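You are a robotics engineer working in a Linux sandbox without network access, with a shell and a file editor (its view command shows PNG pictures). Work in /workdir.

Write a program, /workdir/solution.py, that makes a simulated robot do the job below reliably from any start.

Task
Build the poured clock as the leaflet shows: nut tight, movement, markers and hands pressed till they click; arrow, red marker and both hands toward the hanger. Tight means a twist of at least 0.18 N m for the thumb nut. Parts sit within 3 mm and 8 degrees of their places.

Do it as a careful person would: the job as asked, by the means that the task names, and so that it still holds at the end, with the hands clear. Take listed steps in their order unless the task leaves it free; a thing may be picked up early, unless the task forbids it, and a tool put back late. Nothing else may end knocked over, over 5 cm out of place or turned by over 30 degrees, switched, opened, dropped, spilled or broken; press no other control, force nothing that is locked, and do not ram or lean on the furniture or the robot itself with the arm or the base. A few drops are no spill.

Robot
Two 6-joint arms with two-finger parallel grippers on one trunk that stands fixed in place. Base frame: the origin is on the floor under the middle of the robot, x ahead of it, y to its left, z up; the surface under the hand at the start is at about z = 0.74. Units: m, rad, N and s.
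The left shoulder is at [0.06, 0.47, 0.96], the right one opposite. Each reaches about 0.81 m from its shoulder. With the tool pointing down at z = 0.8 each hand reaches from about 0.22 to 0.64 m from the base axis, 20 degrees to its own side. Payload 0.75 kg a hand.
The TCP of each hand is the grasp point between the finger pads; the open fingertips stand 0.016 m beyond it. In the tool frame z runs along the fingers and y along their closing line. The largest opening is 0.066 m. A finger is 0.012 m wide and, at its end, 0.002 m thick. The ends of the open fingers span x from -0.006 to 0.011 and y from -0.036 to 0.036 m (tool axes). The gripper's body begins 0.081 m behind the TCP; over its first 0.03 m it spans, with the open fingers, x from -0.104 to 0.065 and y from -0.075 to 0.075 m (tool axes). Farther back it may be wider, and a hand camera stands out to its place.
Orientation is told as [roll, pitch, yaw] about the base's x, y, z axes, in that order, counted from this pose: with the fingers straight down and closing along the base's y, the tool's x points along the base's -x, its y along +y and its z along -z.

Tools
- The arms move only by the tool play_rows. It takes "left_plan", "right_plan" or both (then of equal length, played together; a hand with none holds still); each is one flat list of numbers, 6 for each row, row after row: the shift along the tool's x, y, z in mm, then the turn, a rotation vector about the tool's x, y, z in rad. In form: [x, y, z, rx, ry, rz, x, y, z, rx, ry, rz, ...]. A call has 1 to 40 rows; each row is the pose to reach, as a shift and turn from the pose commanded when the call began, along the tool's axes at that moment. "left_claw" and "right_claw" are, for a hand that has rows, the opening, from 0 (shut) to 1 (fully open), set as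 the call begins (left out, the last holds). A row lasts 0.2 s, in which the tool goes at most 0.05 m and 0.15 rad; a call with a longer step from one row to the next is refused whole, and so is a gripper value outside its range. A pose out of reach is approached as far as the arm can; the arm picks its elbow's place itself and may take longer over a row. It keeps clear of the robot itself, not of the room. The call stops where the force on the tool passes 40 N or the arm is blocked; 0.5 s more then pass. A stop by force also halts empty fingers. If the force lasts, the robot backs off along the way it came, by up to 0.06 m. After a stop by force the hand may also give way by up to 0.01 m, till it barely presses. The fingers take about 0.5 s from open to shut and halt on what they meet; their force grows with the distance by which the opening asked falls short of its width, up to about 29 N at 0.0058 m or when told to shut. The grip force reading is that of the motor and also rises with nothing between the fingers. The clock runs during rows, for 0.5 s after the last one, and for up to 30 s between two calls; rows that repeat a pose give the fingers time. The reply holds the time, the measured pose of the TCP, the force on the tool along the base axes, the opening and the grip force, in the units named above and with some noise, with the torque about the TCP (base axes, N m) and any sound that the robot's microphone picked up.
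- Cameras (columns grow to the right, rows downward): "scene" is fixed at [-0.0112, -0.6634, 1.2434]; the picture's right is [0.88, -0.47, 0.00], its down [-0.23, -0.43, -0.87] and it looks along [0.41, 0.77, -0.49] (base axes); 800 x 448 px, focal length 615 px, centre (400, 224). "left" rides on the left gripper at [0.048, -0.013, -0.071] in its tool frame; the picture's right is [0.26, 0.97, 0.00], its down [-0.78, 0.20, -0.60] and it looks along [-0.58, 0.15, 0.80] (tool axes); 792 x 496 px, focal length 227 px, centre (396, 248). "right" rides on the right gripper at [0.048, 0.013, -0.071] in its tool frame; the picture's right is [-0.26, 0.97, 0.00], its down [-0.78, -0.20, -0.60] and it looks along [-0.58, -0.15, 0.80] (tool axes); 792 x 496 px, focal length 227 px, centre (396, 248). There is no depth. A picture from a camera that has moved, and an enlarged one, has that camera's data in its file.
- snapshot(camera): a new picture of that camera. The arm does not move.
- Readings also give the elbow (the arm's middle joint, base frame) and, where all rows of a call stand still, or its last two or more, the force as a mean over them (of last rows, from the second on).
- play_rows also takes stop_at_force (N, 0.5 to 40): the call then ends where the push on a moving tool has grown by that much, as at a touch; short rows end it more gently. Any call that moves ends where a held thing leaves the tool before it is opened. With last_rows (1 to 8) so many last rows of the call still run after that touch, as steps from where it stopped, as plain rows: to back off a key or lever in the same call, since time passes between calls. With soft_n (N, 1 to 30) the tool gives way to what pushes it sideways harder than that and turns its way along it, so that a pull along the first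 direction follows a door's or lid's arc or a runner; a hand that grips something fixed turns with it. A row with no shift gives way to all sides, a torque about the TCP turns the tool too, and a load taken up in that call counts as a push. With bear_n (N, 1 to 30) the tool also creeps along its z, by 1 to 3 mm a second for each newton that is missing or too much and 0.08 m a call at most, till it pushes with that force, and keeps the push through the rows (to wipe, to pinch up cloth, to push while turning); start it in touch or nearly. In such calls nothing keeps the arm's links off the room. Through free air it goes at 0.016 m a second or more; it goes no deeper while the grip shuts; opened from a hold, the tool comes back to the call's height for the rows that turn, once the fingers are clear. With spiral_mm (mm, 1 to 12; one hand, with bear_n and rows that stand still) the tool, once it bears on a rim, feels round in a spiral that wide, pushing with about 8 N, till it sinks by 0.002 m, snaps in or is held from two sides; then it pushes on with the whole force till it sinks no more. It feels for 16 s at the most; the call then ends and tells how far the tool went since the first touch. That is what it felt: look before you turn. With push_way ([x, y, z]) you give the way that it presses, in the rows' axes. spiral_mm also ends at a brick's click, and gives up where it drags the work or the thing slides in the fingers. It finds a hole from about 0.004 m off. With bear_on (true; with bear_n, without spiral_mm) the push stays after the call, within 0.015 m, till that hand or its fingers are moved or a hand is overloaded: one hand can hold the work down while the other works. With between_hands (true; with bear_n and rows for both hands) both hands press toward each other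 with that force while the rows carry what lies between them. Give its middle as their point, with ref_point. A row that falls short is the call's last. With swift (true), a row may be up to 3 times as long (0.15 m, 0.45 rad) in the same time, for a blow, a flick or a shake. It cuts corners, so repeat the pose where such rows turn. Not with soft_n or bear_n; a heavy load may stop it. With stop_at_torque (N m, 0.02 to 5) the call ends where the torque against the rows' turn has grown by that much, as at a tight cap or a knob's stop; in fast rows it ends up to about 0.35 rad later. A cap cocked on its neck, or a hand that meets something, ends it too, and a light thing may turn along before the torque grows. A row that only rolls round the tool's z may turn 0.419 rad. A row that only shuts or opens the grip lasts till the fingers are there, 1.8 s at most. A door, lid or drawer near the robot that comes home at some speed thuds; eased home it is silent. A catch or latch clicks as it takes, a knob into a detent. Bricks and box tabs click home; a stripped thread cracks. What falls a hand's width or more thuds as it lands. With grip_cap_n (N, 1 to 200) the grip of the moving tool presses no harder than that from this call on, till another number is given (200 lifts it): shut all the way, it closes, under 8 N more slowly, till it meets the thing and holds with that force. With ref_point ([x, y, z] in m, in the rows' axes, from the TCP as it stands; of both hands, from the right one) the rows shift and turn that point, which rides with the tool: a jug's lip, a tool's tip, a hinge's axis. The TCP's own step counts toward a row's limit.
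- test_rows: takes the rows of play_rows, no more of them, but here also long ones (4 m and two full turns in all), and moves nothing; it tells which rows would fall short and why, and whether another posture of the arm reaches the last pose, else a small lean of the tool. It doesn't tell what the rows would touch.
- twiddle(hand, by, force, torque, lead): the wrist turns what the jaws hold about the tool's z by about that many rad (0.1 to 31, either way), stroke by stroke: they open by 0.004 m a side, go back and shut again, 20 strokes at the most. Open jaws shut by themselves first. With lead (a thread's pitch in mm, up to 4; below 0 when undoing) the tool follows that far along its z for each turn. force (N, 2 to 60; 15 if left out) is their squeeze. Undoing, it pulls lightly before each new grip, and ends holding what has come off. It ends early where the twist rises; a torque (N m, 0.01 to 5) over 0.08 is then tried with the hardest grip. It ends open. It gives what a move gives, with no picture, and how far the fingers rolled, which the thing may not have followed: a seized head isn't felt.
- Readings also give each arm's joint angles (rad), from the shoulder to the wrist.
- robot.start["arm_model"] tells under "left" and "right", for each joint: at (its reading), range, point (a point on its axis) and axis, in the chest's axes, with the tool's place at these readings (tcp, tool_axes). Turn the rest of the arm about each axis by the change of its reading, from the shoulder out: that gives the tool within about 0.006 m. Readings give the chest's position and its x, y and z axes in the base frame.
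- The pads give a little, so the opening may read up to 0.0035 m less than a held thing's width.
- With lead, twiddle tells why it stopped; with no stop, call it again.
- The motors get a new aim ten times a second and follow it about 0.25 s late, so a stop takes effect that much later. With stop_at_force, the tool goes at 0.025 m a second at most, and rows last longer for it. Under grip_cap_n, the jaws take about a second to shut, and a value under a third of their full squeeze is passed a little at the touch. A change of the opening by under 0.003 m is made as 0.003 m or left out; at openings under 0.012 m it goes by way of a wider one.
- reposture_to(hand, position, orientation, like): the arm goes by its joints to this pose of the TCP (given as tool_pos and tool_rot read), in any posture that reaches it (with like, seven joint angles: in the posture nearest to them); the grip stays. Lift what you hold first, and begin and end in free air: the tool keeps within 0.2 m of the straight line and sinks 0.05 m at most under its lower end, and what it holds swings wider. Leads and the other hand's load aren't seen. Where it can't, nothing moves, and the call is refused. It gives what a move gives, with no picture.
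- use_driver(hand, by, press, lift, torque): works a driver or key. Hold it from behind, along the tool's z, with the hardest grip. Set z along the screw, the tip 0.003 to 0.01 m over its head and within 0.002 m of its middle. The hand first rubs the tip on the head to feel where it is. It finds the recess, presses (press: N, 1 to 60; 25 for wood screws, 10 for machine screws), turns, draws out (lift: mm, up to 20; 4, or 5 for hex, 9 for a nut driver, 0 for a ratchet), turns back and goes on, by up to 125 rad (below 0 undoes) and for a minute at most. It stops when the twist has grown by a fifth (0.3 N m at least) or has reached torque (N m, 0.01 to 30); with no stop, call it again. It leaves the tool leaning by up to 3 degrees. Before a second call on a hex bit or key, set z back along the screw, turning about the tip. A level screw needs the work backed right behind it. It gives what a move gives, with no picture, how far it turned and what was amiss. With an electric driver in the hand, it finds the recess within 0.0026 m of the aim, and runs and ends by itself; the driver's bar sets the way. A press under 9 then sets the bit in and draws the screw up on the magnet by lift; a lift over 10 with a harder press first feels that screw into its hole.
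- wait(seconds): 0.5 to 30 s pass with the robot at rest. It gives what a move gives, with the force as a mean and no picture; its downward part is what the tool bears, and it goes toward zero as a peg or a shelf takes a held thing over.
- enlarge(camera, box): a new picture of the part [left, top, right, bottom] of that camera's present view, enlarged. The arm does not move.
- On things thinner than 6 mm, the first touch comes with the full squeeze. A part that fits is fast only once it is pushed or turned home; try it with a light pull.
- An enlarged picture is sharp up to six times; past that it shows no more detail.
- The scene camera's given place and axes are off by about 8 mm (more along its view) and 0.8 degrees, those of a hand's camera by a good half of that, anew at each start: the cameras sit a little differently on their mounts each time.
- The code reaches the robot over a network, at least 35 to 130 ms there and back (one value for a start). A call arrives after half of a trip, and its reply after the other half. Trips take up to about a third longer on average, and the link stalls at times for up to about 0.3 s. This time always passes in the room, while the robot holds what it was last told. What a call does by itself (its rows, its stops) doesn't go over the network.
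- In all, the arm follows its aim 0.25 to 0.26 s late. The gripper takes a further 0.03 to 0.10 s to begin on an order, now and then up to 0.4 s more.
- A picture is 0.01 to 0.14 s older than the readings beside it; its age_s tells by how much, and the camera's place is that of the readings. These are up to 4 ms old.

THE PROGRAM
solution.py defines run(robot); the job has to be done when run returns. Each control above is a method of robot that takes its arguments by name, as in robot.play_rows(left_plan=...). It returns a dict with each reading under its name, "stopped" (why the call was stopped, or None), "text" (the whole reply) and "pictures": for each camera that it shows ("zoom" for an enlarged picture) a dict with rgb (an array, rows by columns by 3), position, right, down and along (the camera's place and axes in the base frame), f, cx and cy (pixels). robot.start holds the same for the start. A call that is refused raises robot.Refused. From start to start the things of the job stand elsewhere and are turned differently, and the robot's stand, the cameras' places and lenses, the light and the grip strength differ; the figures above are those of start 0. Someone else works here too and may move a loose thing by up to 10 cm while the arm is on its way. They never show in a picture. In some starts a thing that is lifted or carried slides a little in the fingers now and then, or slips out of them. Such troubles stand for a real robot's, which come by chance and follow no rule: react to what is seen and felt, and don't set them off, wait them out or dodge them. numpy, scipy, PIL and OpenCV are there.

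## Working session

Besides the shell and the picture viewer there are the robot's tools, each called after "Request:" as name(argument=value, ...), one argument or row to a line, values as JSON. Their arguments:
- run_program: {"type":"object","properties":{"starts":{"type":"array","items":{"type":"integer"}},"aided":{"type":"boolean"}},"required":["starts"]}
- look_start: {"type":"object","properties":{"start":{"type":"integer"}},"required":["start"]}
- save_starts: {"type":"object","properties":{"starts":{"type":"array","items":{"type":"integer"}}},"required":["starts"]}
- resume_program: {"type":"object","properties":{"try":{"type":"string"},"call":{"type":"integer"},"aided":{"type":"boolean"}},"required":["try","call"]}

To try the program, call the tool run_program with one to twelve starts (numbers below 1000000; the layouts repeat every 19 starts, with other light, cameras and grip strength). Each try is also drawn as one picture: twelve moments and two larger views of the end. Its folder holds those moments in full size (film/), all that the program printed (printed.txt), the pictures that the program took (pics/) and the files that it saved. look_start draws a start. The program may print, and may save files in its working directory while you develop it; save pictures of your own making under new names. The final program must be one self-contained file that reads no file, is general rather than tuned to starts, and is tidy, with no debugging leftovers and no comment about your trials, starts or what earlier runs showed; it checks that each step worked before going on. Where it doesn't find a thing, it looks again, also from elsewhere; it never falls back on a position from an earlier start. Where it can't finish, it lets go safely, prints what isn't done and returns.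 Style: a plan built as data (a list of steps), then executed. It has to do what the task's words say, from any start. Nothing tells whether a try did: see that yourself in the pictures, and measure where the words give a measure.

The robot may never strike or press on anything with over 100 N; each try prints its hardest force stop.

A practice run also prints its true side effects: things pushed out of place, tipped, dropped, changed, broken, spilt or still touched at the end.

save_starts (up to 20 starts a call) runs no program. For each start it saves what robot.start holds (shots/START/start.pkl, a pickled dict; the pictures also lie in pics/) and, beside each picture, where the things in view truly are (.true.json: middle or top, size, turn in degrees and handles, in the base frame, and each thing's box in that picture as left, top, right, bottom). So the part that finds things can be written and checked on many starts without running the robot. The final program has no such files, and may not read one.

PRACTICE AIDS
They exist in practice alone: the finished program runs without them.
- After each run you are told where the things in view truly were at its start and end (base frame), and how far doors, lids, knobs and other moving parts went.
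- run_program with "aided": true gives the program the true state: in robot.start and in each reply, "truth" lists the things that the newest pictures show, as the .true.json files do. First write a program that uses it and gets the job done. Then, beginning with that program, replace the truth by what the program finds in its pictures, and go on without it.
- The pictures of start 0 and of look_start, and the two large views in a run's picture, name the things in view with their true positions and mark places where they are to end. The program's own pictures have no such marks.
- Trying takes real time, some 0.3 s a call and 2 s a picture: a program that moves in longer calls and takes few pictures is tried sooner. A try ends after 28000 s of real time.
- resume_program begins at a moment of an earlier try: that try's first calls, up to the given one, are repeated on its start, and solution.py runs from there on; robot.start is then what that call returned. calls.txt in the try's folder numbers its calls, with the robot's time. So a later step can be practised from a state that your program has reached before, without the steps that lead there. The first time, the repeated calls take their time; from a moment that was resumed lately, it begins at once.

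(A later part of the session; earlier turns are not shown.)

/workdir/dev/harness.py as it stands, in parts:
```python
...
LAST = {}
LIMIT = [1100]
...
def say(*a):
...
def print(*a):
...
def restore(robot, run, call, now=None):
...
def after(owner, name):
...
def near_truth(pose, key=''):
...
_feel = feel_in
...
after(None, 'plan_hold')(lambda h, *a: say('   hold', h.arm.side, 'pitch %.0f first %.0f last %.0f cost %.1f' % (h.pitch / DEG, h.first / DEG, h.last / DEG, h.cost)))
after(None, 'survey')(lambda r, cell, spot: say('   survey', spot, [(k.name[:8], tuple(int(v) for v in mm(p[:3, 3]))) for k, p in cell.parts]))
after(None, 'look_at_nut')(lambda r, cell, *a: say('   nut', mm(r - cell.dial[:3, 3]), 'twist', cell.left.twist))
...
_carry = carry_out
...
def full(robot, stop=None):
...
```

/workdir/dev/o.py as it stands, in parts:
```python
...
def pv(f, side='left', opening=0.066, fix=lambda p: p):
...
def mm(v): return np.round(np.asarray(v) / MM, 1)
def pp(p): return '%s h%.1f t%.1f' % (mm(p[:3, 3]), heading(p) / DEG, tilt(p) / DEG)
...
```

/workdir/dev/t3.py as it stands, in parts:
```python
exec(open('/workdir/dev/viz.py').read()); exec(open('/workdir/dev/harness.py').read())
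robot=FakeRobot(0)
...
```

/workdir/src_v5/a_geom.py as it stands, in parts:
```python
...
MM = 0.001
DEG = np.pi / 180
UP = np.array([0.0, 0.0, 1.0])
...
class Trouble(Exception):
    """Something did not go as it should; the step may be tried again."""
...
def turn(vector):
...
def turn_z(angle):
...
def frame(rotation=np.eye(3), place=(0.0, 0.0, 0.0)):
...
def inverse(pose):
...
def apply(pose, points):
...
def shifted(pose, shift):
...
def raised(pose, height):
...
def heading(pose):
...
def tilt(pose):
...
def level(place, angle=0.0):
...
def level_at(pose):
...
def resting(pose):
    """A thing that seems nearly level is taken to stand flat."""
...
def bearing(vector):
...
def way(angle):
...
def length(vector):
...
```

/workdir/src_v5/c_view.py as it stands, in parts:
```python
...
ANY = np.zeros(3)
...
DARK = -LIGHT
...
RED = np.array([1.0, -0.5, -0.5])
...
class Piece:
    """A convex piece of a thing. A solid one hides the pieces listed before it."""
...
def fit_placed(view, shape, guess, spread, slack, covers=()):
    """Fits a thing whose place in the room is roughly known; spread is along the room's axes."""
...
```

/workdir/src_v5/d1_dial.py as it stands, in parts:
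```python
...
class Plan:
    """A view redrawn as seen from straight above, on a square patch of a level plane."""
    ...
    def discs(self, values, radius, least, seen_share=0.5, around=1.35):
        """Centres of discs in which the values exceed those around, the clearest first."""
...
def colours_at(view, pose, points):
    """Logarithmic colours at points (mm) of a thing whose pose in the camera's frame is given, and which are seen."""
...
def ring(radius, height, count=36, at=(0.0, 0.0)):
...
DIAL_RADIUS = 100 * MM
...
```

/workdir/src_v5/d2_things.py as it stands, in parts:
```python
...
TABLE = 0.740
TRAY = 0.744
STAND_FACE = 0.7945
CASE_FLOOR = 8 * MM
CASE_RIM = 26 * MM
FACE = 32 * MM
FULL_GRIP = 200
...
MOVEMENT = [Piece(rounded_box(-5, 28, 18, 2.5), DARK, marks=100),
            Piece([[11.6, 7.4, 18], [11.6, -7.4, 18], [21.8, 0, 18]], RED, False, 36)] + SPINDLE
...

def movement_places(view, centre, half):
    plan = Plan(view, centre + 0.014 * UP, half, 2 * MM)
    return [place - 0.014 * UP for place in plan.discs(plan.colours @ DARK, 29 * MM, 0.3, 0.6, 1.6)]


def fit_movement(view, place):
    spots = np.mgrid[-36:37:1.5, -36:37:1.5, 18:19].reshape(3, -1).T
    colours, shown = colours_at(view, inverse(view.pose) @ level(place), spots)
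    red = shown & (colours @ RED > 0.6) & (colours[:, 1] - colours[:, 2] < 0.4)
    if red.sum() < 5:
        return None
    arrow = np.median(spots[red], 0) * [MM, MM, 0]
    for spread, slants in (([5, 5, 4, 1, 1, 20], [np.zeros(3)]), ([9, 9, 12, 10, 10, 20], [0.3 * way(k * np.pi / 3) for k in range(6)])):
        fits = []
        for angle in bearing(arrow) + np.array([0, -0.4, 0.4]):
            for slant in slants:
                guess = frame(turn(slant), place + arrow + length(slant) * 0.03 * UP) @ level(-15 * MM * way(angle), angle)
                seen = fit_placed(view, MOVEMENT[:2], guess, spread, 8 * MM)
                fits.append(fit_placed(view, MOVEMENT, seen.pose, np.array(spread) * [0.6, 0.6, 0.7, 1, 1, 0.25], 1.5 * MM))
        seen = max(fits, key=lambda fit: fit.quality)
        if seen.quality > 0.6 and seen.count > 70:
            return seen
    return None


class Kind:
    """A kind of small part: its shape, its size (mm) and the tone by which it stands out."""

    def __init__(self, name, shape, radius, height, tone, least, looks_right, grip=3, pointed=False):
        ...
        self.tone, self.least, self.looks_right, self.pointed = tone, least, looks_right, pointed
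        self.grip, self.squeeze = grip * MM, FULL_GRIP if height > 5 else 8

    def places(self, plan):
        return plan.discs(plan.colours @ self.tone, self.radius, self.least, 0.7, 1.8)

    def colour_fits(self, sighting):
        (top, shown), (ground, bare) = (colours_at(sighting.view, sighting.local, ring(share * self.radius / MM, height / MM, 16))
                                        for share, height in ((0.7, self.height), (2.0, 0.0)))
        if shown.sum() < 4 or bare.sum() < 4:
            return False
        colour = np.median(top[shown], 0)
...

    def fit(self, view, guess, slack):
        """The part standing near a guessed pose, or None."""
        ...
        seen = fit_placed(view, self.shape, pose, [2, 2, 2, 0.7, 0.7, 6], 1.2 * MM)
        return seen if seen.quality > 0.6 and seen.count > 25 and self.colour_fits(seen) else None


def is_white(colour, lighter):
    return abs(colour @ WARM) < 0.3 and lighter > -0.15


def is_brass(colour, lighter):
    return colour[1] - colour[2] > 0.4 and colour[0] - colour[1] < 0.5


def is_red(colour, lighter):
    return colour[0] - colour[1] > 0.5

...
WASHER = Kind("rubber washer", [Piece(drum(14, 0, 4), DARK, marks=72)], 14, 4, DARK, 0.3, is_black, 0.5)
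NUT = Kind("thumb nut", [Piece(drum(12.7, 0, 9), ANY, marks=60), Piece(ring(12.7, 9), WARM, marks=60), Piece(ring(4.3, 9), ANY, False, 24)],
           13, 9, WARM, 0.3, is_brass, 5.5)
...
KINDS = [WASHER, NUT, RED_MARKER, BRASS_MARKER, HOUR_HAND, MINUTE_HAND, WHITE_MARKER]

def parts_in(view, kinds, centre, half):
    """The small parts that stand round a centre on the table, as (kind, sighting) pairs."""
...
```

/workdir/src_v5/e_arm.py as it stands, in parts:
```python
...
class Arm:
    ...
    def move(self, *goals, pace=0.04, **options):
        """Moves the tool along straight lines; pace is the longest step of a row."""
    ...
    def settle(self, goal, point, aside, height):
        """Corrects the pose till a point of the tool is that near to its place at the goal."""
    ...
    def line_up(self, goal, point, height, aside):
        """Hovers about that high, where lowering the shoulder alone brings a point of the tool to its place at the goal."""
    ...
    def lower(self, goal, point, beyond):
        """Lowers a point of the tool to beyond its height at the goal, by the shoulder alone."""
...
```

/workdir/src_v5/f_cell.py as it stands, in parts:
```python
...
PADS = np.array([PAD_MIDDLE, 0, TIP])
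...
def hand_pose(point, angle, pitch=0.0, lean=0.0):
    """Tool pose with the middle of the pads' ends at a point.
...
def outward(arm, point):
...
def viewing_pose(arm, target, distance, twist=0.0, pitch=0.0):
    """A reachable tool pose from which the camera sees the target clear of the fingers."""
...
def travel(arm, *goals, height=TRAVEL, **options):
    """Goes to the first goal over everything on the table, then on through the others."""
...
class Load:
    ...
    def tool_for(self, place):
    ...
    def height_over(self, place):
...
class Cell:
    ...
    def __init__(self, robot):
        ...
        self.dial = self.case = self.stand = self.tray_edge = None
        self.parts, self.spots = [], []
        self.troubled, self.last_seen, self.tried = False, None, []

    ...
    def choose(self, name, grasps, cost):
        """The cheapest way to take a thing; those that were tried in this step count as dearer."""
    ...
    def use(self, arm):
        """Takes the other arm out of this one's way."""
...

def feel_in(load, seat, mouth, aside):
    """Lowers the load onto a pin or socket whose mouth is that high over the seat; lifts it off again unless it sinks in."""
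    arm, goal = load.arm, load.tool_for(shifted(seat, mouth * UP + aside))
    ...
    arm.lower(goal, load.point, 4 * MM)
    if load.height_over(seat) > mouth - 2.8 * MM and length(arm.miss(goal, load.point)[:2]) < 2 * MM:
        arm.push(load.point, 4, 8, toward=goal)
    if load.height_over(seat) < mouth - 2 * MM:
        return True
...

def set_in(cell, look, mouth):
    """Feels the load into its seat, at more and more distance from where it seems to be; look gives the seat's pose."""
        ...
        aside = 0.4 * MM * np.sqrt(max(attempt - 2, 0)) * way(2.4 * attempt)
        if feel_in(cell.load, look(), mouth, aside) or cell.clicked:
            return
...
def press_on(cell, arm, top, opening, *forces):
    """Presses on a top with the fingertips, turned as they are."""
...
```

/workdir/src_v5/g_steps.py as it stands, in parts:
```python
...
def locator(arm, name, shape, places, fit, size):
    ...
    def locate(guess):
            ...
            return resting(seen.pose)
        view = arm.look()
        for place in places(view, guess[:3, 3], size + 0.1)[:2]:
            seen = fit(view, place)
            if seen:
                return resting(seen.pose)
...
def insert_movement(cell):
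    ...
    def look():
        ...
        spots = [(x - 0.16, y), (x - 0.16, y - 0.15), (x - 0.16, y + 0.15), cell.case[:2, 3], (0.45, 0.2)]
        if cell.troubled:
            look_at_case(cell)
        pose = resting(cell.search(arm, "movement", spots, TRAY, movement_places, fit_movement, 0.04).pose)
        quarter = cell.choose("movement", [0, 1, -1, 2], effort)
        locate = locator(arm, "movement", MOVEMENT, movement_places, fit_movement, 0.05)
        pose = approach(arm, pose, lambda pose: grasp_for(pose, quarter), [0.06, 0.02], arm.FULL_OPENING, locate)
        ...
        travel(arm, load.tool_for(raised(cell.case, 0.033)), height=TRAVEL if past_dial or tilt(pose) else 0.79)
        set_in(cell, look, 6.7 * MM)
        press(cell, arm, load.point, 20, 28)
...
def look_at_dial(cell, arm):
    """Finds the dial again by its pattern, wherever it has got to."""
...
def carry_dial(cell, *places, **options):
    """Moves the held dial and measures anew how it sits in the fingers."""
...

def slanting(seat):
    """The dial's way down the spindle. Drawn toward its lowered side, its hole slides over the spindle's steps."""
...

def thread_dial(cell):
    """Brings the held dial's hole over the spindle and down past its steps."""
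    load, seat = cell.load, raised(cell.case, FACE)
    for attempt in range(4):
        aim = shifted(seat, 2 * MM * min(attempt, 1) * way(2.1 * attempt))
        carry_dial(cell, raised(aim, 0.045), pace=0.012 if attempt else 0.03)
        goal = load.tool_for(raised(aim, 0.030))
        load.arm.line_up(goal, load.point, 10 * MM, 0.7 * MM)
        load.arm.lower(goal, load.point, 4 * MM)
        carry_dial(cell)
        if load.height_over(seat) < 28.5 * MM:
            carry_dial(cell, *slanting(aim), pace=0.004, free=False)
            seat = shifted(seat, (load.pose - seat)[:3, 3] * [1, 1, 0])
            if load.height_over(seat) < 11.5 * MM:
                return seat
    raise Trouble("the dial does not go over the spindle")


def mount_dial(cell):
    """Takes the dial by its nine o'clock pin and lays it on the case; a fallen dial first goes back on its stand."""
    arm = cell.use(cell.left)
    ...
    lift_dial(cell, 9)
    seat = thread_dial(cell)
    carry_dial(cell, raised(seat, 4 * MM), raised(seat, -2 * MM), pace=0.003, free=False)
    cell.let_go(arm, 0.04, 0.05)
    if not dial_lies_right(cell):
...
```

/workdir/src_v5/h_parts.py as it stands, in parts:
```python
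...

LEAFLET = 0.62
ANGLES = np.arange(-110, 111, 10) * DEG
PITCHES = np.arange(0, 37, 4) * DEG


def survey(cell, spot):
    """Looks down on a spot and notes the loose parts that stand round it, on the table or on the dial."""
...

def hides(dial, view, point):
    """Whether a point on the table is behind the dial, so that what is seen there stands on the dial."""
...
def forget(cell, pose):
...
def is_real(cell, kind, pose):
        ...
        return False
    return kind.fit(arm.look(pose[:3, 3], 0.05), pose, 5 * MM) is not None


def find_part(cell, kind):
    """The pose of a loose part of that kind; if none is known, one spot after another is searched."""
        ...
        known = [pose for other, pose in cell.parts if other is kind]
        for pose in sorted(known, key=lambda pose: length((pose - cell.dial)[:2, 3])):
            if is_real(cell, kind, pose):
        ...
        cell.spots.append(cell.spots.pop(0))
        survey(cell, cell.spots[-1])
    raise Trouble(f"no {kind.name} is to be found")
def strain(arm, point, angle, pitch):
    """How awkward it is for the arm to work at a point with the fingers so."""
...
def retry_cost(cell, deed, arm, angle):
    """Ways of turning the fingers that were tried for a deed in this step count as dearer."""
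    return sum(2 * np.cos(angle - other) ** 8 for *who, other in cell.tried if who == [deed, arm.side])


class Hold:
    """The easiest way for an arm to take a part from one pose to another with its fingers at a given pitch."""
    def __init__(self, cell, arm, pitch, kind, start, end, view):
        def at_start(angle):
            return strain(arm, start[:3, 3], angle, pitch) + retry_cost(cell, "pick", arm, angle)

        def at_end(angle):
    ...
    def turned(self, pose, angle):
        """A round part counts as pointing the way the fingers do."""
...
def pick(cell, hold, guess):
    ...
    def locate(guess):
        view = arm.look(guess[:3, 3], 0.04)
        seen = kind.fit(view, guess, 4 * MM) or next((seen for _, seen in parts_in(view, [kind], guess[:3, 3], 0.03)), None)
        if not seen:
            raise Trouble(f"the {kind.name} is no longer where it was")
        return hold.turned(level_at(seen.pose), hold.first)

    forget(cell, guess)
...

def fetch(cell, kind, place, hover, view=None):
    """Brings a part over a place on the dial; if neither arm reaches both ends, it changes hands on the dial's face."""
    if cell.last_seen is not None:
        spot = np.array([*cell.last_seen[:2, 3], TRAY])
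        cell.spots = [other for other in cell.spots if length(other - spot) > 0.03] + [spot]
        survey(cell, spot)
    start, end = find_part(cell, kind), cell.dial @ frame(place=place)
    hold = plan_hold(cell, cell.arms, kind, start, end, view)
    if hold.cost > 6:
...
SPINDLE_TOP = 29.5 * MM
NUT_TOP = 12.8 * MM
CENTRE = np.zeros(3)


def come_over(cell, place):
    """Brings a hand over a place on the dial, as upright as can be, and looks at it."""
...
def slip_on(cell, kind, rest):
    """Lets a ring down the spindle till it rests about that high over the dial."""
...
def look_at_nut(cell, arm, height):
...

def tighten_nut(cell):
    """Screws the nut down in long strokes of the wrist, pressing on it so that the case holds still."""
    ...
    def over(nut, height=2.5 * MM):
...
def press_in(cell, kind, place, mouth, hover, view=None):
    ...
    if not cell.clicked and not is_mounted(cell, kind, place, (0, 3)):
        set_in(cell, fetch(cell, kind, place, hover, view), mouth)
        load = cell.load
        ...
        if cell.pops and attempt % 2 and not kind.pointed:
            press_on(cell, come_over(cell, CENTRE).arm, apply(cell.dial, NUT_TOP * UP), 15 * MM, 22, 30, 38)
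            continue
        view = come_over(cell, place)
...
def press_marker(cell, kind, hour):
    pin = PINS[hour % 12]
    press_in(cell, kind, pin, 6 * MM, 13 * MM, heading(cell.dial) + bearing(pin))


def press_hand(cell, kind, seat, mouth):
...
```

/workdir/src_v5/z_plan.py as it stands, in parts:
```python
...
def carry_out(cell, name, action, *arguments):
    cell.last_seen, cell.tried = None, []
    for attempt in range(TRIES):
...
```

View /workdir/pics/m.png

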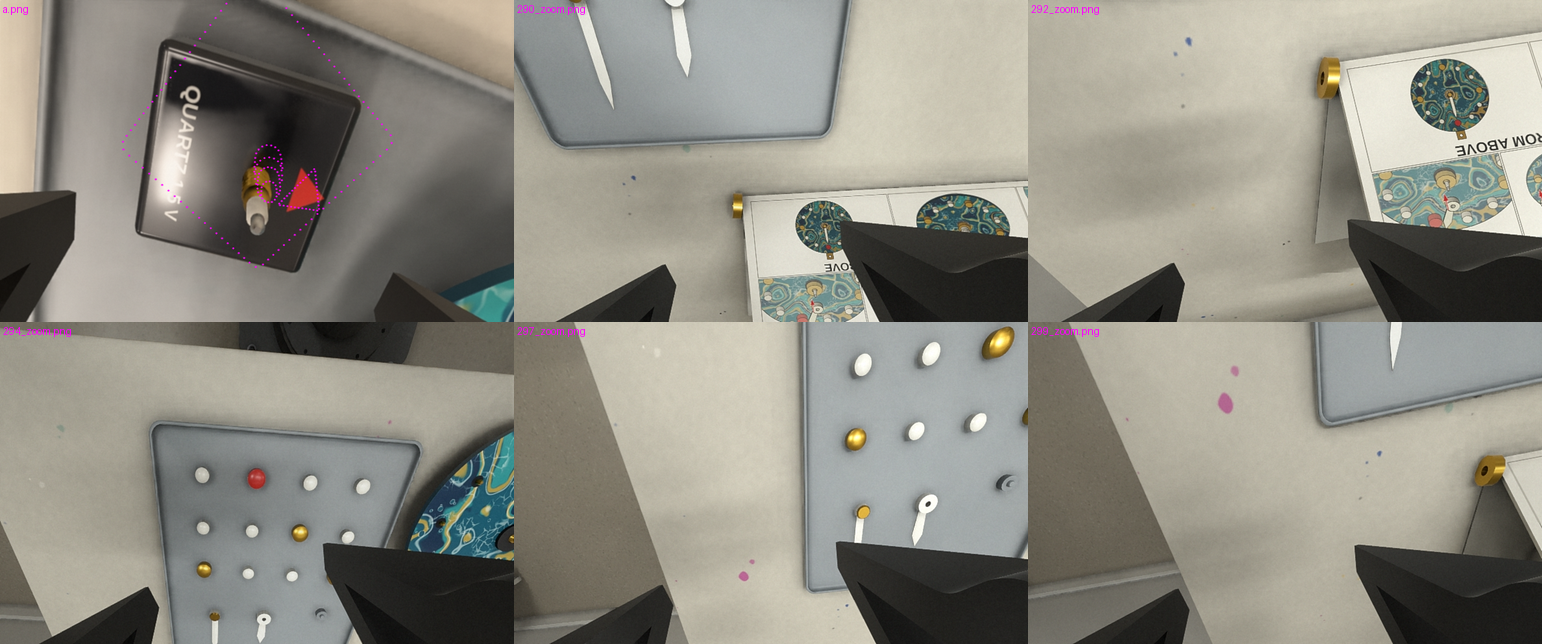

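```bash
cd /workdir && python3 - <<'EOF'
import re
def sub(f, a, b, n=1):
    s = open(f).read(); assert s.count(a) >= 1, (f, a[:60]); open(f, 'w').write(s.replace(a, b) if n == 0 else s.replace(a, b, n))
T='src/d2_things.py'; G='src/g_steps.py'; H='src/h_parts.py'; C='src/f_cell.py'
# movement fit
s=open(T).read(); i=s.index('def movement_places'); j=s.index('class Kind')
s=s[:i]+'''def movement_places(view, centre, half):
    plan = Plan(view, centre + 0.014 * UP, half, 2 * MM)
    return [place - 0.014 * UP for place in plan.discs(plan.colours @ DARK, 29 * MM, 0.3, 0.6, 1.6) if place[0] > NEAR_EDGE]


def fit_movement(view, place):
    """The movement by its red arrow and its outline, level or aslant, or None."""
    spots = np.mgrid[-42:43:1.5, -42:43:1.5, 18:19].reshape(3, -1).T
    colours, shown = colours_at(view, inverse(view.pose) @ level(place), spots)
    red = shown & (colours @ RED > 0.6) & (colours[:, 1] - colours[:, 2] < 0.4)
    if red.sum() < 5:
        return None
    arrow = np.median(spots[red], 0) * [MM, MM, 0]
    for spread, slants, turns in (([5, 5, 4, 1, 1, 20], [np.zeros(3)], np.arange(-7, 8)),
                                  ([9, 9, 12, 10, 10, 20], [0.3 * way(k * np.pi / 3) for k in range(6)], np.arange(-2, 3))):
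        fits = []
        for angle, slant in itertools.product(bearing(arrow) + 0.4 * turns, slants):
            guess = frame(turn(slant), place + arrow + length(slant) * 0.03 * UP) @ level(-15 * MM * way(angle), angle)
            seen = fit_placed(view, MOVEMENT[:2], guess, spread, 8 * MM)
            fits.append(fit_placed(view, MOVEMENT, seen.pose, np.array(spread) * [0.6, 0.6, 0.7, 1, 1, 0.25], 1.5 * MM))
        seen = max(fits, key=lambda fit: fit.quality)
        if seen.quality > 0.6 and seen.count > 70:
            return seen
    return None


'''+s[j:]
open(T,'w').write(s)
sub(T,'TRAY = 0.744\n','TRAY = 0.744\nNEAR_EDGE = 0.2\n')
sub(T,'''        self.grip, self.squeeze = grip * MM, FULL_GRIP if height > 5 else 8

    def places(self, plan):
        return plan.discs(plan.colours @ self.tone, self.radius, self.least, 0.7, 1.8)

    def colour_fits(self, sighting):
        (top, shown), (ground, bare) = (colours_at(sighting.view, sighting.local, ring(share * self.radius / MM, height / MM, 16))
                                        for share, height in ((0.7, self.height), (2.0, 0.0)))''','''        self.grip, self.squeeze = grip * MM, FULL_GRIP if height > 5 else 8
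        self.hull = Piece(np.vstack([piece.corners for piece in shape[pointed:]]) / MM, ANY, marks=80)

    def places(self, plan, faintest=1.0):
        return plan.discs(plan.colours @ self.tone, self.radius, faintest * self.least, 0.7, 1.8)

    def colour_fits(self, sighting):
        level_seen = self.height * (1 if tilt(sighting.pose) < 10 * DEG else 0.5)
        (top, shown), (ground, bare) = (colours_at(sighting.view, sighting.local, ring(share * self.radius / MM, height / MM, 16))
                                        for share, height in ((0.7, level_seen), (2.0, 0.0)))''')
sub(T,'''        return seen if seen.quality > 0.6 and seen.count > 25 and self.colour_fits(seen) else None

''','''        return seen if seen.quality > 0.6 and seen.count > 25 and self.colour_fits(seen) else None

    def fit_fallen(self, view, middle):
        """The part lying on its side or aslant, with its middle near a point, or None."""
        fits = []
        for slant, k in itertools.product((0.5, np.pi / 2), range(8)):
            guess = frame(turn(slant * way(k * np.pi / 4)), middle) @ frame(place=-self.height / 2 * UP)
            seen = fit_placed(view, [self.hull], guess, [5, 5, 4, 15, 15, 15], 4 * MM)
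            fits.append(fit_placed(view, [self.hull], seen.pose, [2, 2, 2, 5, 5, 5], 1.2 * MM))
        seen = max(fits, key=lambda fit: fit.quality)
        return seen if seen.quality > 0.7 and seen.count > 40 and self.colour_fits(seen) else None

''')
s=open(T).read(); i=s.index('def parts_in')
s=s[:i]+'''def parts_in(view, kinds, centre, half, fallen=None):
    """The small parts that stand round a centre, as (kind, pose) pairs; those of one kind may have fallen over."""
    def is_new(place):
        return all(length(place[:2] - pose[:2, 3]) > kind.radius + 3 * MM for kind, pose in kept)

    plan = Plan(view, centre + 11 * MM * UP, half, 1.25 * MM)
    found = [(kind, kind.fit(view, level(top - kind.height * UP), 4 * MM)) for kind in kinds for top in kind.places(plan)[:25]]
    kept = []
    for kind, seen in sorted((pair for pair in found if pair[1]), key=lambda pair: -pair[1].quality):
        if is_new(seen.pose[:3, 3]):
            kept.append((kind, level_at(seen.pose)))
    for middle in [place for place in fallen.places(plan, 0.5) if is_new(place)][:6] if fallen else []:
        seen = fallen.fit_fallen(view, middle)
        if seen and is_new(seen.pose[:3, 3]):
            kept.append((fallen, resting(seen.pose)))
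    return kept
'''
open(T,'w').write(s)

# locator
sub(G,'''        view = arm.look()
        for place in places(view, guess[:3, 3], size + 0.1)[:2]:
            seen = fit(view, place)
            if seen:''','''        for place in places(arm.look(), guess[:3, 3], size + 0.1)[:2]:
            seen = fit(arm.look(place, size + 0.02), place)
            if seen:''')
# threading
s=open(G).read(); i=s.index('def slanting'); j=s.index('def mount_dial')
s=s[:i]+'''def thread_dial(cell):
    """Brings the held dial's hole over the spindle's tip and lets it down, as far as the spindle's steps allow."""
    load, seat = cell.load, raised(cell.case, FACE)
    for attempt in range(5):
        aim = shifted(seat, 2 * MM * min(attempt, 1) * way(1.6 * attempt))
        carry_dial(cell, raised(aim, 0.045), pace=0.012 if attempt else 0.03)
        goal = load.tool_for(raised(aim, 0.030))
        load.arm.line_up(goal, load.point, 10 * MM, 0.7 * MM)
        load.arm.lower(goal, load.point, 4 * MM)
        carry_dial(cell)
        if load.height_over(seat) < 28.5 * MM:
            for height in (16 * MM, 9 * MM, 1 * MM):
                carry_dial(cell, raised(aim, height), pace=0.003, free=False)
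                if load.height_over(seat) > height + 3.5 * MM:
                    break
            return
    raise Trouble("the dial does not go over the spindle")


'''+s[j:]
open(G,'w').write(s)
sub(G,'''    seat = thread_dial(cell)
    carry_dial(cell, raised(seat, 4 * MM), raised(seat, -2 * MM), pace=0.003, free=False)
''','''    thread_dial(cell)
''')
# seat thresholds
sub(C,'''def feel_in(load, seat, mouth, aside):
    """Lowers the load onto a pin or socket whose mouth is that high over the seat; lifts it off again unless it sinks in."""''','''def feel_in(load, seat, mouth, depth, aside):
    """Lowers the load onto a pin or socket whose mouth is that high over the seat; lifts it off again unless it sinks that deep."""''')
sub(C,'load.height_over(seat) > mouth - 2.8 * MM and','load.height_over(seat) > mouth - depth - 0.8 * MM and')
sub(C,'if load.height_over(seat) < mouth - 2 * MM:','if load.height_over(seat) < mouth - depth:')
sub(C,'def set_in(cell, look, mouth):','def set_in(cell, look, mouth, depth):')
sub(C,'feel_in(cell.load, look(), mouth, aside)','feel_in(cell.load, look(), mouth, depth, aside)')
sub(G,'set_in(cell, look, 6.7 * MM)','set_in(cell, look, 6.7 * MM, 4.3 * MM)')
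sub(H,'set_in(cell, fetch(cell, kind, place, hover, view), mouth)','set_in(cell, fetch(cell, kind, place, hover, view), mouth, 2 * MM)')
sub('dev/harness.py','''def feel_in(load, seat, mouth, aside):
    LAST['seat'] = seat; r = _feel(load, seat, mouth, aside)''','''def feel_in(load, seat, *a):
    LAST['seat'] = seat; r = _feel(load, seat, *a)''')

# survey etc
s=open(H).read(); i=s.index('def survey'); j=s.index('def hides')
s=s[:i]+'''def survey(cell, spot, sought):
    """Looks down on a spot and notes the loose parts that lie round it, on the table or on the dial."""
    for arm in (cell.right, cell.left):
        try:
            pose = viewing_pose(arm, spot, 0.3, -0.6 * outward(arm, spot))
            break
        except Trouble:
            continue
    else:
        return
    travel(cell.use(arm), pose, opening=arm.FULL_OPENING)
    view, middle = arm.look(spot, 0.14), cell.dial[:3, 3]
    fallen = sought if cell.troubled and not sought.pointed else None
    found = [(kind, pose) for kind, pose in parts_in(view, KINDS, spot, 0.2, fallen) if not hides(cell.dial, view, pose[:3, 3])]
    if length(spot[:2] - middle[:2]) < 0.2 and cell.troubled:
        found += [(kind, pose) for kind, pose in parts_in(view, KINDS, middle, 0.11, fallen) if loose_on_dial(cell, kind, pose)]
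    for kind, pose in found:
        forget(cell, pose)
        cell.parts.append((kind, pose))


def loose_on_dial(cell, kind, pose):
    place = apply(inverse(cell.dial), pose[:3, 3])
    mounts = np.array([CENTRE, *cell.filled])
    return length(place[:2]) < DIAL_RADIUS and length(mounts[:, :2] - place[:2]).min() > 6 * MM


'''.replace('def loose_on_dial(cell, kind, pose)','def loose_on_dial(cell, pose)').replace('loose_on_dial(cell, kind, pose)','loose_on_dial(cell, pose)')+s[j:]
open(H,'w').write(s)
sub(H,'''    return kind.fit(arm.look(pose[:3, 3], 0.05), pose, 5 * MM) is not None
''','''    view = arm.look(pose[:3, 3], 0.05)
    return bool(kind.fit_fallen(view, apply(pose, kind.height / 2 * UP)) if tilt(pose) else kind.fit(view, pose, 5 * MM))
''')
sub(H,'survey(cell, cell.spots[-1])','survey(cell, cell.spots[-1], kind)')
sub(H,'''        for pose in sorted(known, key=lambda pose: length((pose - cell.dial)[:2, 3])):''','''        for pose in sorted(known, key=lambda pose: length((pose - cell.dial)[:2, 3]) - tilt(pose)):''')
sub(H,'''class Hold:''','''def crowding(cell, kind, point, angle):
    """How much other loose parts stand in the way of the fingers that open round a part."""
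    cost = 0.0
    for other, pose in cell.parts:
        along, across = np.abs(turn_z(-angle) @ (pose[:3, 3] - point))[:2]
        room = np.hypot(max(along - 8 * MM, 0), max(abs(across - kind.radius - 6 * MM) - 6 * MM, 0)) - other.radius
        cost += np.clip(1 - room / (2 * MM), 0, 2.5) ** 2 * (np.hypot(along, across) > 10 * MM)
    return cost


class Hold:''')
sub(H,'''            return strain(arm, start[:3, 3], angle, pitch) + retry_cost(cell, "pick", arm, angle)
''','''            point = start[:3, 3]
            return strain(arm, point, angle, pitch) + retry_cost(cell, "pick", arm, angle) + crowding(cell, kind, point, angle)
''')
sub(H,'''        seen = kind.fit(view, guess, 4 * MM) or next((seen for _, seen in parts_in(view, [kind], guess[:3, 3], 0.03)), None)
        if not seen:
            raise Trouble(f"the {kind.name} is no longer where it was")
        return hold.turned(level_at(seen.pose), hold.first)
''','''        seen = kind.fit(view, guess, 4 * MM)
        for pose in [level_at(seen.pose)] if seen else [pose for _, pose in parts_in(view, [kind], guess[:3, 3], 0.03)]:
            return hold.turned(pose, hold.first)
        raise Trouble(f"the {kind.name} is no longer where it was")
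''')
sub(H,'''def fetch(cell, kind, place, hover, view=None):
    """Brings a part over a place on the dial; if neither arm reaches both ends, it changes hands on the dial's face."""
    if cell.last_seen is not None:
        spot = np.array([*cell.last_seen[:2, 3], TRAY])
        cell.spots = [other for other in cell.spots if length(other - spot) > 0.03] + [spot]
        survey(cell, spot)
    start, end = find_part(cell, kind), cell.dial @ frame(place=place)
''','''def tip_back(cell, kind, pose):
    """Pushes a part that lies on its side over onto its foot, or one that lies aslant off what it leans on."""
    def effort(arm, angle, pitch):
        return strain(arm, middle, angle, pitch) + (pitch / (30 * DEG)) ** 2 + retry_cost(cell, "push", arm, angle)

    middle = apply(pose, kind.height / 2 * UP)
    arm, angle, pitch = min(itertools.product(cell.arms, ANGLES, PITCHES), key=lambda option: effort(*option))
    forget(cell, pose)
    if effort(arm, angle, pitch) == np.inf:
        raise Trouble(f"the {kind.name} is out of reach")
    cell.tried.append(("push", arm.side, angle))
    travel(cell.use(arm), hand_pose(middle + 0.04 * UP, angle, pitch), opening=0.05)
    view = arm.look(middle, 0.04)
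    for middle in kind.places(Plan(view, middle, 0.035, 1.25 * MM), 0.5)[:2]:
        seen = kind.fit_fallen(view, middle)
        if seen:
            break
    else:
        raise Trouble(f"the {kind.name} is no longer where it was")
    middle, axis = apply(seen.pose, kind.height / 2 * UP), seen.pose[:3, 2]
    if abs(axis[2]) > 0.4:
        push = way(bearing(axis * axis[2]))
    elif kind in (NUT, WASHER):
        push = way(bearing(axis)) * np.sign(axis @ (way(outward(arm, middle) + np.pi) + way(bearing(middle - cell.dial[:3, 3]))))
    else:
        push = -way(bearing(axis))
    corners = apply(seen.pose, kind.hull.corners)
    behind, top = ((middle - corners) @ push).max() + 10 * MM, corners[:, 2].max() - 0.3 * kind.radius
    start = hand_pose([*(middle - behind * push)[:2], top], angle, pitch)
    arm.move(raised(start, 0.02), start, pace=0.01, opening=0)
    arm.settle(start, PADS, 2 * MM, 1 * MM)
    arm.move(shifted(start, (behind + 4 * MM) * push), pace=0.003, free=False)
    arm.move(raised(arm.tool, 0.03), pace=0.02)
    cell.last_seen = level(middle + kind.radius * push)


def find_standing(cell, kind):
    """The pose of a loose part that stands on its foot; the search begins where the last one was lost."""
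    for _ in range(4):
        if cell.last_seen is not None:
            spot = np.array([*cell.last_seen[:2, 3], TRAY])
            cell.spots = [other for other in cell.spots if length(other - spot) > 0.03] + [spot]
            survey(cell, spot, kind)
        pose = find_part(cell, kind)
        if not tilt(pose):
            return pose
        cell.last_seen = pose
        tip_back(cell, kind, pose)
    raise Trouble(f"the {kind.name} has fallen over")


def fetch(cell, kind, place, hover, view=None):
    """Brings a part over a place on the dial; if neither arm reaches both ends, it changes hands on the dial's face."""
    start, end = find_standing(cell, kind), cell.dial @ frame(place=place)
''')
sub(H,'''    press_in(cell, kind, pin, 6 * MM, 13 * MM, heading(cell.dial) + bearing(pin))
''','''    press_in(cell, kind, pin, 6 * MM, 13 * MM, heading(cell.dial) + bearing(pin))
    cell.filled.append(pin)
''')
sub(C,'self.parts, self.spots = [], []','self.parts, self.spots, self.filled = [], [], []')
sub(H,'''    if cell.troubled:
        look_at_dial(cell, arm)
    travel(arm, over(''','''    if cell.troubled:
        look_at_dial(cell, arm)
    if cell.snaps - cell.pops < cell.fast:
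        press_movement_back(cell, 11.5 * MM)
    travel(cell.use(arm), over(''')
sub(H,'''            press_on(cell, come_over(cell, CENTRE).arm, apply(cell.dial, NUT_TOP * UP), 15 * MM, 22, 30, 38)
''','''            press_movement_back(cell, 4 * MM)
''')
sub(H,'''def tighten_nut(cell):''','''def press_movement_back(cell, height):
    """Presses a movement that has come loose home again, through the nut that stands about so high over the dial."""
    arm = come_over(cell, CENTRE).arm
    press_on(cell, arm, look_at_nut(cell, arm, height) + NUT.height * UP, 15 * MM, 22, 30, 38)


def tighten_nut(cell):''')
sub(H,'NUT_TOP = 12.8 * MM\nCENTRE = np.zeros(3)\n','')
sub(H,'LEAFLET = 0.62\n','LEAFLET = 0.62\nCENTRE = np.zeros(3)\n')
sub('dev/harness.py',"lambda r, cell, spot: say('   survey', spot, [(k.name[:8], tuple(int(v) for v in mm(p[:3, 3]))) for k, p in cell.parts])","lambda r, cell, spot, *a: say('   survey', spot, [(k.name[:8], *(int(v) for v in mm(p[:3, 3])), int(tilt(p) / DEG)) for k, p in cell.parts])")
open('dev/harness.py','a').write('''after(None, 'tip_back')(lambda r, cell, kind, pose: say('   TIPPED BACK', kind.name, pp(pose), near_truth(pose, kind.name.split()[-1])))
''')
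EOF
cat > /tmp/t.py <<'EOF'
exec(open('/workdir/dev/o.py').read())
for n in ('080_zoom','081_left','053_zoom'):
    v=pv('runs/034_start15/pics/'+n)
    pl=movement_places(v,np.array([.32,.44,TRAY]),0.1)
    for p in pl[:2]:
        t=time.time(); s=fit_movement(v,p); print(n, s and (pp(s.pose),s.quality,s.count), '%.1fs'%(time.time()-t))
for st,ns,c in ((9,('290','292','294','297','299'),(.6,-.13)),):
  for n in ns:
    v=pv(f'runs/034_start{st}/pics/{n}_zoom','right'); t=time.time()
    r=parts_in(v,KINDS,np.array([*c,TRAY]),0.2,NUT); print(n,[(k.name[:5],pp(p)) for k,p in r if k is NUT],len(r),'%.1fs'%(time.time()-t))
EOF
python3 /tmp/t.py; grep -n "survey" runs/034_start3/log.txt | cut -c1-50 | sed -n 4,16p;  ls runs/034_start3/pics | grep png | awk -F_ '$1>255 && $1<305' | tr '\n' ' '
```

```text
080_zoom ('[312.8 446.1 746.5] h8.0 t2.1', np.float64(0.6716417910447762), 135) 0.8s
080_zoom None 0.0s
081_left ('[313.4 446.1 746.5] h8.3 t1.8', np.float64(0.7969543147208121), 157) 0.6s
081_left None 0.0s
053_zoom None 1.9s
290 [('thumb', '[ 622.8 -132.1  754.4] h-1.6 t89.2')] 3 2.8s
292 [('thumb', '[ 617.6 -139.3  749.9] h-4.0 t88.2')] 1 2.7s
294 [] 5 1.8s
297 [] 2 1.7s
299 [('thumb', '[ 606.2 -146.7  750.6] h-4.3 t91.2')] 1 2.0s
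126:[234 320s]    survey [0.3517 0.0551 0.744 ] [(
127:[236 328s]    survey [ 0.68   -0.1644  0.744 ]
128:[238 332s]    survey [ 0.3    -0.1944  0.744 ]
129:[240 336s]    survey [ 0.42   -0.3244  0.744 ]
130:[242 340s]    survey [ 0.6    -0.3244  0.744 ]
131:[244 344s]    survey [0.52   0.0056 0.744 ] [(
132:[246 347s]    survey [ 0.36   -0.1444  0.744 ]
133:[248 352s]    survey [ 0.4019 -0.0314  0.744 ]
134:[250 359s]    survey [ 0.53   -0.1444  0.744 ]
135:[252 362s]    survey [0.3517 0.0551 0.744 ] [(
136:[254 371s]    survey [ 0.68   -0.1644  0.744 ]
142:[262 386s]    survey [0.3517 0.0551 0.744 ] [(
143:[264 394s]    survey [ 0.3    -0.1944  0.744 ]
262_zoom.png 265_zoom.png 268_zoom.png 270_zoom.png 273_zoom.png 275_zoom.png 277_zoom.png 279_zoom.png 281_zoom.png 284_zoom.png 286_zoom.png 288_zoom.png 291_zoom.png 294_zoom.png 296_zoom.png 299_zoom.png 302_zoom.png 304_zoom.png 
```

```bash
cd /workdir && python3 - <<'EOF'
H='src/h_parts.py'; s=open(H).read()
a='''        push = way(bearing(axis)) * np.sign(axis @ (way(outward(arm, middle) + np.pi) + way(bearing(middle - cell.dial[:3, 3]))))
'''
b='''        clear = way(bearing(middle - cell.dial[:3, 3])) - way(outward(arm, middle))
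        push = way(bearing(axis)) * np.copysign(1, axis @ clear) * (-1) ** (sum(deed == "push" for deed, *_ in cell.tried) // 2)
'''
assert a in s; open(H,'w').write(s.replace(a,b))
EOF
grep -n "^24[3-7] " runs/034_start9/calls.txt; grep -n "^22[4-7] " runs/034_start3/calls.txt; grep -n "^29[5-8] " runs/034_start14/calls.txt; ls runs/034_start{9,3,14}/ck*|tr '\n' ' '
cat > dev/x.py <<'EOF'
def experiment(robot):
    LIMIT[0] = 700
    run, ck, now, at = min([('034_start9', 229, 246, (.62, -.13), 319), ('034_start3', 211, 226, (.41, .01), 306), ('034_start14', 283, 297, (.388, .058), 425)], key=lambda o: abs(o[4] - robot.start['clock']))[:4]
    cell = restore(robot, run, ck, now); cell.filled = []
    cell.parts = [(k, p) for k, p in cell.parts if k is not NUT]
    first = [True]
    def step(cell):
        if first[0]:
            first[0] = False; cell.last_seen = level([*at, .8]); raise Trouble('resumed')
        slip_on(cell, NUT, 11.5 * MM)
    _carry(cell, 'nut', step)
EOF
./build.sh dev/x.py
```

```text
243:243 316.3 s play_rows
244:244 317.1 s reposture_to
245:245 318.1 s play_rows
246:246 319.1 s play_rows
247:247 322.1 s play_rows
224:224 303.9 s play_rows
225:225 304.8 s play_rows
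226:226 305.8 s play_rows
227:227 309.2 s play_rows
295:295 423.1 s play_rows
296:296 424.1 s play_rows
297:297 425.0 s play_rows
298:298 428.6 s play_rows
runs/034_start14/ck_0015.pkl runs/034_start14/ck_0034.pkl runs/034_start14/ck_0122.pkl runs/034_start14/ck_0183.pkl runs/034_start14/ck_0192.pkl runs/034_start14/ck_0283.pkl runs/034_start3/ck_0015.pkl runs/034_start3/ck_0035.pkl runs/034_start3/ck_0087.pkl runs/034_start3/ck_0165.pkl runs/034_start3/ck_0174.pkl runs/034_start3/ck_0211.pkl runs/034_start9/ck_0015.pkl runs/034_start9/ck_0050.pkl runs/034_start9/ck_0113.pkl runs/034_start9/ck_0180.pkl runs/034_start9/ck_0189.pkl runs/034_start9/ck_0229.pkl 2354 solution.py
```

Request:
resume_program(
  try="034_start9",
  call=246,
  aided=true,
)

```text
start 9: the program ran to its end; ended at 486 s after 101 calls; force stops 0; side effects: none; picture: runs/035_start9/film.png
truly, at the start (base frame, m): clock case middle [0.413, 0.138, 0.753], turned -113.0 degrees; poured dial middle [0.464, 0.422, 0.792], turned -83.0 degrees; rubber washer middle [0.447, -0.09, 0.754], turned 90.0 degrees; clock movement middle [0.307, 0.403, 0.771], turned -83.0 degrees; thumb nut middle [0.671, -0.161, 0.744], turned 158.0 degrees; twelve marker middle [0.292, -0.191, 0.75], turned 90.0 degrees; hour marker middle [0.342, -0.243, 0.75], turned 90.0 degrees; hour marker middle [0.292, -0.087, 0.75], turned 90.0 degrees; quarter marker middle [0.342, -0.139, 0.75], turned 90.0 degrees; hour marker middle [0.392, -0.191, 0.75], turned 90.0 degrees; hour marker middle [0.292, -0.243, 0.75], turned 90.0 degrees; quarter marker middle [0.392, -0.087, 0.75], turned 90.0 degrees; hour marker middle [0.292, -0.139, 0.75], turned 90.0 degrees; hour marker middle [0.342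, -0.191, 0.75], turned 90.0 degrees; quarter marker middle [0.392, -0.243, 0.75], turned 90.0 degrees; hour marker middle [0.342, -0.087, 0.75], turned 90.0 degrees
truly, at the end (base frame, m): clock case middle [0.345, 0.078, 0.753], turned -67.0 degrees; poured dial middle [0.324, 0.069, 0.77], turned -66.0 degrees; rubber washer middle [0.324, 0.069, 0.774], turned 94.0 degrees; clock movement middle [0.319, 0.067, 0.775], turned -67.0 degrees; thumb nut middle [0.324, 0.069, 0.788], turned 101.0 degrees; twelve marker middle [0.292, -0.191, 0.75], turned 90.0 degrees; hour marker middle [0.342, -0.243, 0.75], turned 90.0 degrees; hour marker middle [0.292, -0.087, 0.75], turned 90.0 degrees; quarter marker middle [0.342, -0.139, 0.75], turned 90.0 degrees; hour marker middle [0.392, -0.191, 0.75], turned 90.0 degrees; hour marker middle [0.292, -0.243, 0.75], turned 90.0 degrees; quarter marker middle [0.392, -0.087, 0.75], turned 90.0 degrees; hour marker middle [0.292, -0.139, 0.75], turned 90.0 degrees; hour marker middle [0.342, -0.191, 0.75], turned 90.0 degrees; quarter marker middle [0.392, -0.243, 0.75], turned 90.0 degrees; hour marker middle [0.342, -0.087, 0.75], turned 90.0 degrees
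[246] nut: resumed
[266] nut: the thumb nut is no longer where it was
[347] end; sim 486 real 272 s
```

Request:
resume_program(
  try="034_start3",
  call=226,
  aided=true,
)

```text
start 3: the program ran to its end; ended at 410 s after 59 calls; force stops 0; side effects: none; picture: runs/036_start3/film.png
truly, at the start (base frame, m): clock case middle [0.371, 0.112, 0.753], turned 135.0 degrees; poured dial middle [0.472, 0.413, 0.792], turned -94.0 degrees; rubber washer middle [0.44, -0.096, 0.754], turned 92.0 degrees; clock movement middle [0.314, 0.423, 0.771], turned -94.0 degrees; thumb nut middle [0.615, -0.159, 0.744], turned -64.0 degrees; twelve marker middle [0.288, -0.202, 0.75], turned 92.0 degrees; hour marker middle [0.339, -0.252, 0.75], turned 92.0 degrees; hour marker middle [0.285, -0.098, 0.75], turned 92.0 degrees; quarter marker middle [0.336, -0.148, 0.75], turned 92.0 degrees; hour marker middle [0.388, -0.199, 0.75], turned 92.0 degrees; hour marker middle [0.289, -0.254, 0.75], turned 92.0 degrees; quarter marker middle [0.385, -0.095, 0.75], turned 92.0 degrees; hour marker middle [0.286, -0.15, 0.75], turned 92.0 degrees; hour marker middle [0.338, -0.2, 0.75], turned 92.0 degrees; quarter marker middle [0.389, -0.251, 0.75], turned 92.0 degrees; hour marker middle [0.335, -0.096, 0.75], turned 92.0 degrees
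truly, at the end (base frame, m): clock case middle [0.345, 0.074, 0.753], turned -69.0 degrees; poured dial middle [0.323, 0.066, 0.77], turned -69.0 degrees; rubber washer middle [0.322, 0.066, 0.774], turned 138.0 degrees; clock movement middle [0.318, 0.064, 0.775], turned -69.0 degrees; thumb nut middle [0.323, 0.066, 0.788], turned -147.0 degrees; twelve marker middle [0.287, -0.206, 0.75], turned 92.0 degrees; hour marker middle [0.338, -0.256, 0.75], turned 92.0 degrees; hour marker middle [0.283, -0.102, 0.75], turned 92.0 degrees; quarter marker middle [0.335, -0.153, 0.75], turned 92.0 degrees; hour marker middle [0.387, -0.203, 0.75], turned 92.0 degrees; hour marker middle [0.288, -0.258, 0.75], turned 92.0 degrees; quarter marker middle [0.383, -0.099, 0.75], turned 92.0 degrees; hour marker middle [0.285, -0.154, 0.75], turned 92.0 degrees; hour marker middle [0.337, -0.205, 0.75], turned 92.0 degrees; quarter marker middle [0.388, -0.255, 0.75], turned 92.0 degrees; hour marker middle [0.333, -0.101, 0.75], turned 92.0 degrees
[226] nut: resumed
[250] nut: the fingers meet something on their way down
[285] end; sim 410 real 199 s
```

```bash
cd /workdir && for r in 035_start9 036_start3; do echo == $r; cut -c1-210 runs/$r/log.txt | sed -E 's/ +/ /g' | grep -v "dial \[" | sed -E 's/survey (\[[^]]*\]).*(\(.thumb[^)]*\)).*/survey \1 \2/; s/survey (\[[^]]*\]) \[.*/survey \1/' | head -44; done
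```

```text
== 035_start9
[246 0s] >>>> nut: resumed
[246 0s] recovered
[253 329s] spot thumb nut None q0.15 | true thumb nut [0.613, -0.132] h82 t90 z[0.735, 0.769]
[256 335s] survey [ 0.62 -0.13 0.744]
[258 339s] survey [ 0.53 -0.1448 0.744 ]
[262 346s] survey [ 0.68 -0.1648 0.744 ]
[266 352s] >>>> nut: the thumb nut is no longer where it was
[268 355s] recovered
[273 363s] spot thumb nut None q0.17 | true thumb nut [0.613, -0.132] h82 t90 z[0.735, 0.769]
[276 369s] survey [ 0.6203 -0.1276 0.744 ]
[278 374s] survey [ 0.3 -0.1948 0.744 ]
[280 379s] survey [ 0.42 -0.3248 0.744 ]
[282 383s] survey [ 0.6 -0.3248 0.744 ]
[294 398s] TIPPED BACK thumb nut [ 618.1 -137.3 752.7] h-6.0 t89.6 | true thumb nut [0.612, -0.123] h89 t90 z[0.735, 0.769]
[296 401s] survey [ 0.6209 -0.1189 0.744 ]
[298 405s] survey [0.52 0.0052 0.744 ]
[305 418s] TIPPED BACK thumb nut [ 619. -117.6 752.6] h0.3 t90.7 | true thumb nut [0.616, -0.12] h79 t90 z[0.735, 0.769]
[307 420s] survey [ 0.6191 -0.1101 0.744 ]
[309 425s] survey [ 0.36 -0.1448 0.744 ]
[311 431s] survey [0.3262 0.068 0.744 ]
[314 443s] survey [ 0.53 -0.1448 0.744 ]
[325 458s] TIPPED BACK thumb nut [ 622.3 -115.5 753.3] h-10.3 t90.0 | true thumb nut [0.613, -0.137] h148 t0 z[0.74, 0.749]
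[327 460s] survey [ 0.6186 -0.1332 0.744 ]
[329 464s] hold right pitch 28 first 30 last 80 cost 1.7
[332 467s] located [ 619.8 -135.9 739.9] h30.0 t0.0 moved [-0.4 0.1 -0.2] | true thumb nut [0.613, -0.137] h148 t0 z[0.74, 0.749]
[335 469s] take [1.3 0.6 0.7] mm [ 0.3 -0.3 0.1] deg F[4.7, 3.6, -0.8] w22.9
[337 472s] refit [-0.7 0.1 -0.1] mm [0.2 0.2 0.7] deg q0.72 n69
[347 486s] spot thumb nut [-0.3 0.1 0.3] mm [0. 0.4 1.1] deg q0.79 | true thumb nut [0.324, 0.069] h-169 t0 z[0.784, 0.793]
[347 486s] >>>> end; sim 486 real 272 s
== 036_start3
[226 0s] >>>> nut: resumed
[226 0s] recovered
[233 316s] spot thumb nut None q0.16 | true thumb nut [0.41, -0.022] h-92 t90 z[0.735, 0.769]
[236 323s] survey [0.41 0.01 0.744]
[243 341s] TIPPED BACK thumb nut [412. -16. 753.9] h-0.0 t87.5 | true thumb nut [0.409, -0.034] h-61 t0 z[0.74, 0.749]
[245 343s] survey [ 0.4116 -0.0251 0.744 ]
[245 343s] hold left pitch 16 first -50 last -50 cost 0.6
[248 359s] located [411.4 -24.8 741.2] h-50.0 t0.0 moved [-0.8 0.2 -1.3] | true thumb nut [0.409, -0.034] h-61 t0 z[0.74, 0.749]
[250 361s] take [-0.1 0.1 4.3] mm [ 0.2 0. -0.2] deg F[-10.2, 14.2, 10.5] w38.2
[250 361s] >>>> nut: the fingers meet something on their way down
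[252 363s] recovered
[257 368s] spot thumb nut None q0.17 | true thumb nut [0.409, -0.034] h-61 t0 z[0.74, 0.749]
[260 374s] survey [ 0.4122 -0.0251 0.744 ]
[260 374s] hold right pitch 16 first 60 last 60 cost 0.6
[262 385s] located [411.7 -24.2 739.6] h60.0 t0.0 moved [-0.2 1. -2.1] | true thumb nut [0.409, -0.034] h-61 t0 z[0.74, 0.749]
[270 392s] take [-1.3 -0.4 -0. ] mm [-1.1 -0.3 0. ] deg F[4.7, 6.1, 1.8] w23.0
[272 394s] refit [-0.7 -0. 0.2] mm [ 0.1 -0.5 -2.1] deg q0.94 n85
[285 410s] spot thumb nut [-0.3 0.5 0.4] mm [ 0.1 0. -2.5] deg q0.83 | true thumb nut [0.323, 0.066] h-57 t0 z[0.784, 0.793]
[285 410s] >>>> end; sim 410 real 199 s
```

```bash
cd /workdir && python3 - <<'EOF'
H='src/h_parts.py'; s=open(H).read()
a='''np.copysign(1, axis @ clear) * (-1) ** (sum(deed == "push" for deed, *_ in cell.tried) // 2)
'''
b='''np.copysign(1, axis @ clear) * cell.choose(kind.name, [1, -1], lambda sense: -sense / 2)
'''
assert a in s; s=s.replace(a,b)
a='''    return sum(2 * np.cos(angle - other) ** 8 for *who, other in cell.tried if who == [deed, arm.side])'''
b='''    return sum(2 * np.cos(angle - other) ** 8 for *who, other in cell.turns if who == [deed, arm.side])'''
assert a in s; s=s.replace(a,b).replace('cell.tried.append((','cell.turns.append((')
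open(H,'w').write(s)
C='src/f_cell.py'; s=open(C).read()
s=s.replace('cell.tried.append((','cell.turns.append((').replace("self.troubled, self.last_seen, self.tried = False, None, []","self.troubled, self.last_seen, self.tried, self.turns = False, None, [], []")
open(C,'w').write(s)
Z='src/z_plan.py'; s=open(Z).read()
s=s.replace("cell.last_seen, cell.tried = None, []","cell.last_seen, cell.tried, cell.turns = None, [], []")
open(Z,'w').write(s)
EOF
grep -n "tried\|turns" src/*.py | cut -c1-140
cat > dev/x.py <<'EOF'
def experiment(robot):
    LIMIT[0] = 1300
    full(robot)
EOF
./build.sh dev/x.py
```

```text
src/a_geom.py:15:    """Something did not go as it should; the step may be tried again."""
src/d2_things.py:73:    for spread, slants, turns in (([5, 5, 4, 1, 1, 20], [np.zeros(3)], np.arange(-7, 8)),
src/d2_things.py:76:        for angle, slant in itertools.product(bearing(arrow) + 0.4 * turns, slants):
src/e_arm.py:168:        """How a point of the tool shifts and turns with the joints."""
src/f_cell.py:99:        self.troubled, self.last_seen, self.tried, self.turns = False, None, [], []
src/f_cell.py:126:        """The cheapest way to take a thing; those that were tried in this step count as dearer."""
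src/f_cell.py:127:        best = min(grasps, key=lambda grasp: cost(grasp) + 1.5 * self.tried.count(grasp))
src/f_cell.py:130:        self.tried.append(best)
src/f_cell.py:251:    cell.turns.append(("press", arm.side, looking(arm.tool)))
src/h_parts.py:88:    """Ways of turning the fingers that were tried for a deed in this step count as dearer."""
src/h_parts.py:89:    return sum(2 * np.cos(angle - other) ** 8 for *who, other in cell.turns if who == [deed, arm.side])
src/h_parts.py:153:    cell.turns.append(("pick", arm.side, hold.first))
src/h_parts.py:170:    cell.turns.append(("push", arm.side, angle))
src/z_plan.py:25:    cell.last_seen, cell.tried, cell.turns = None, [], []
2346 solution.py
```

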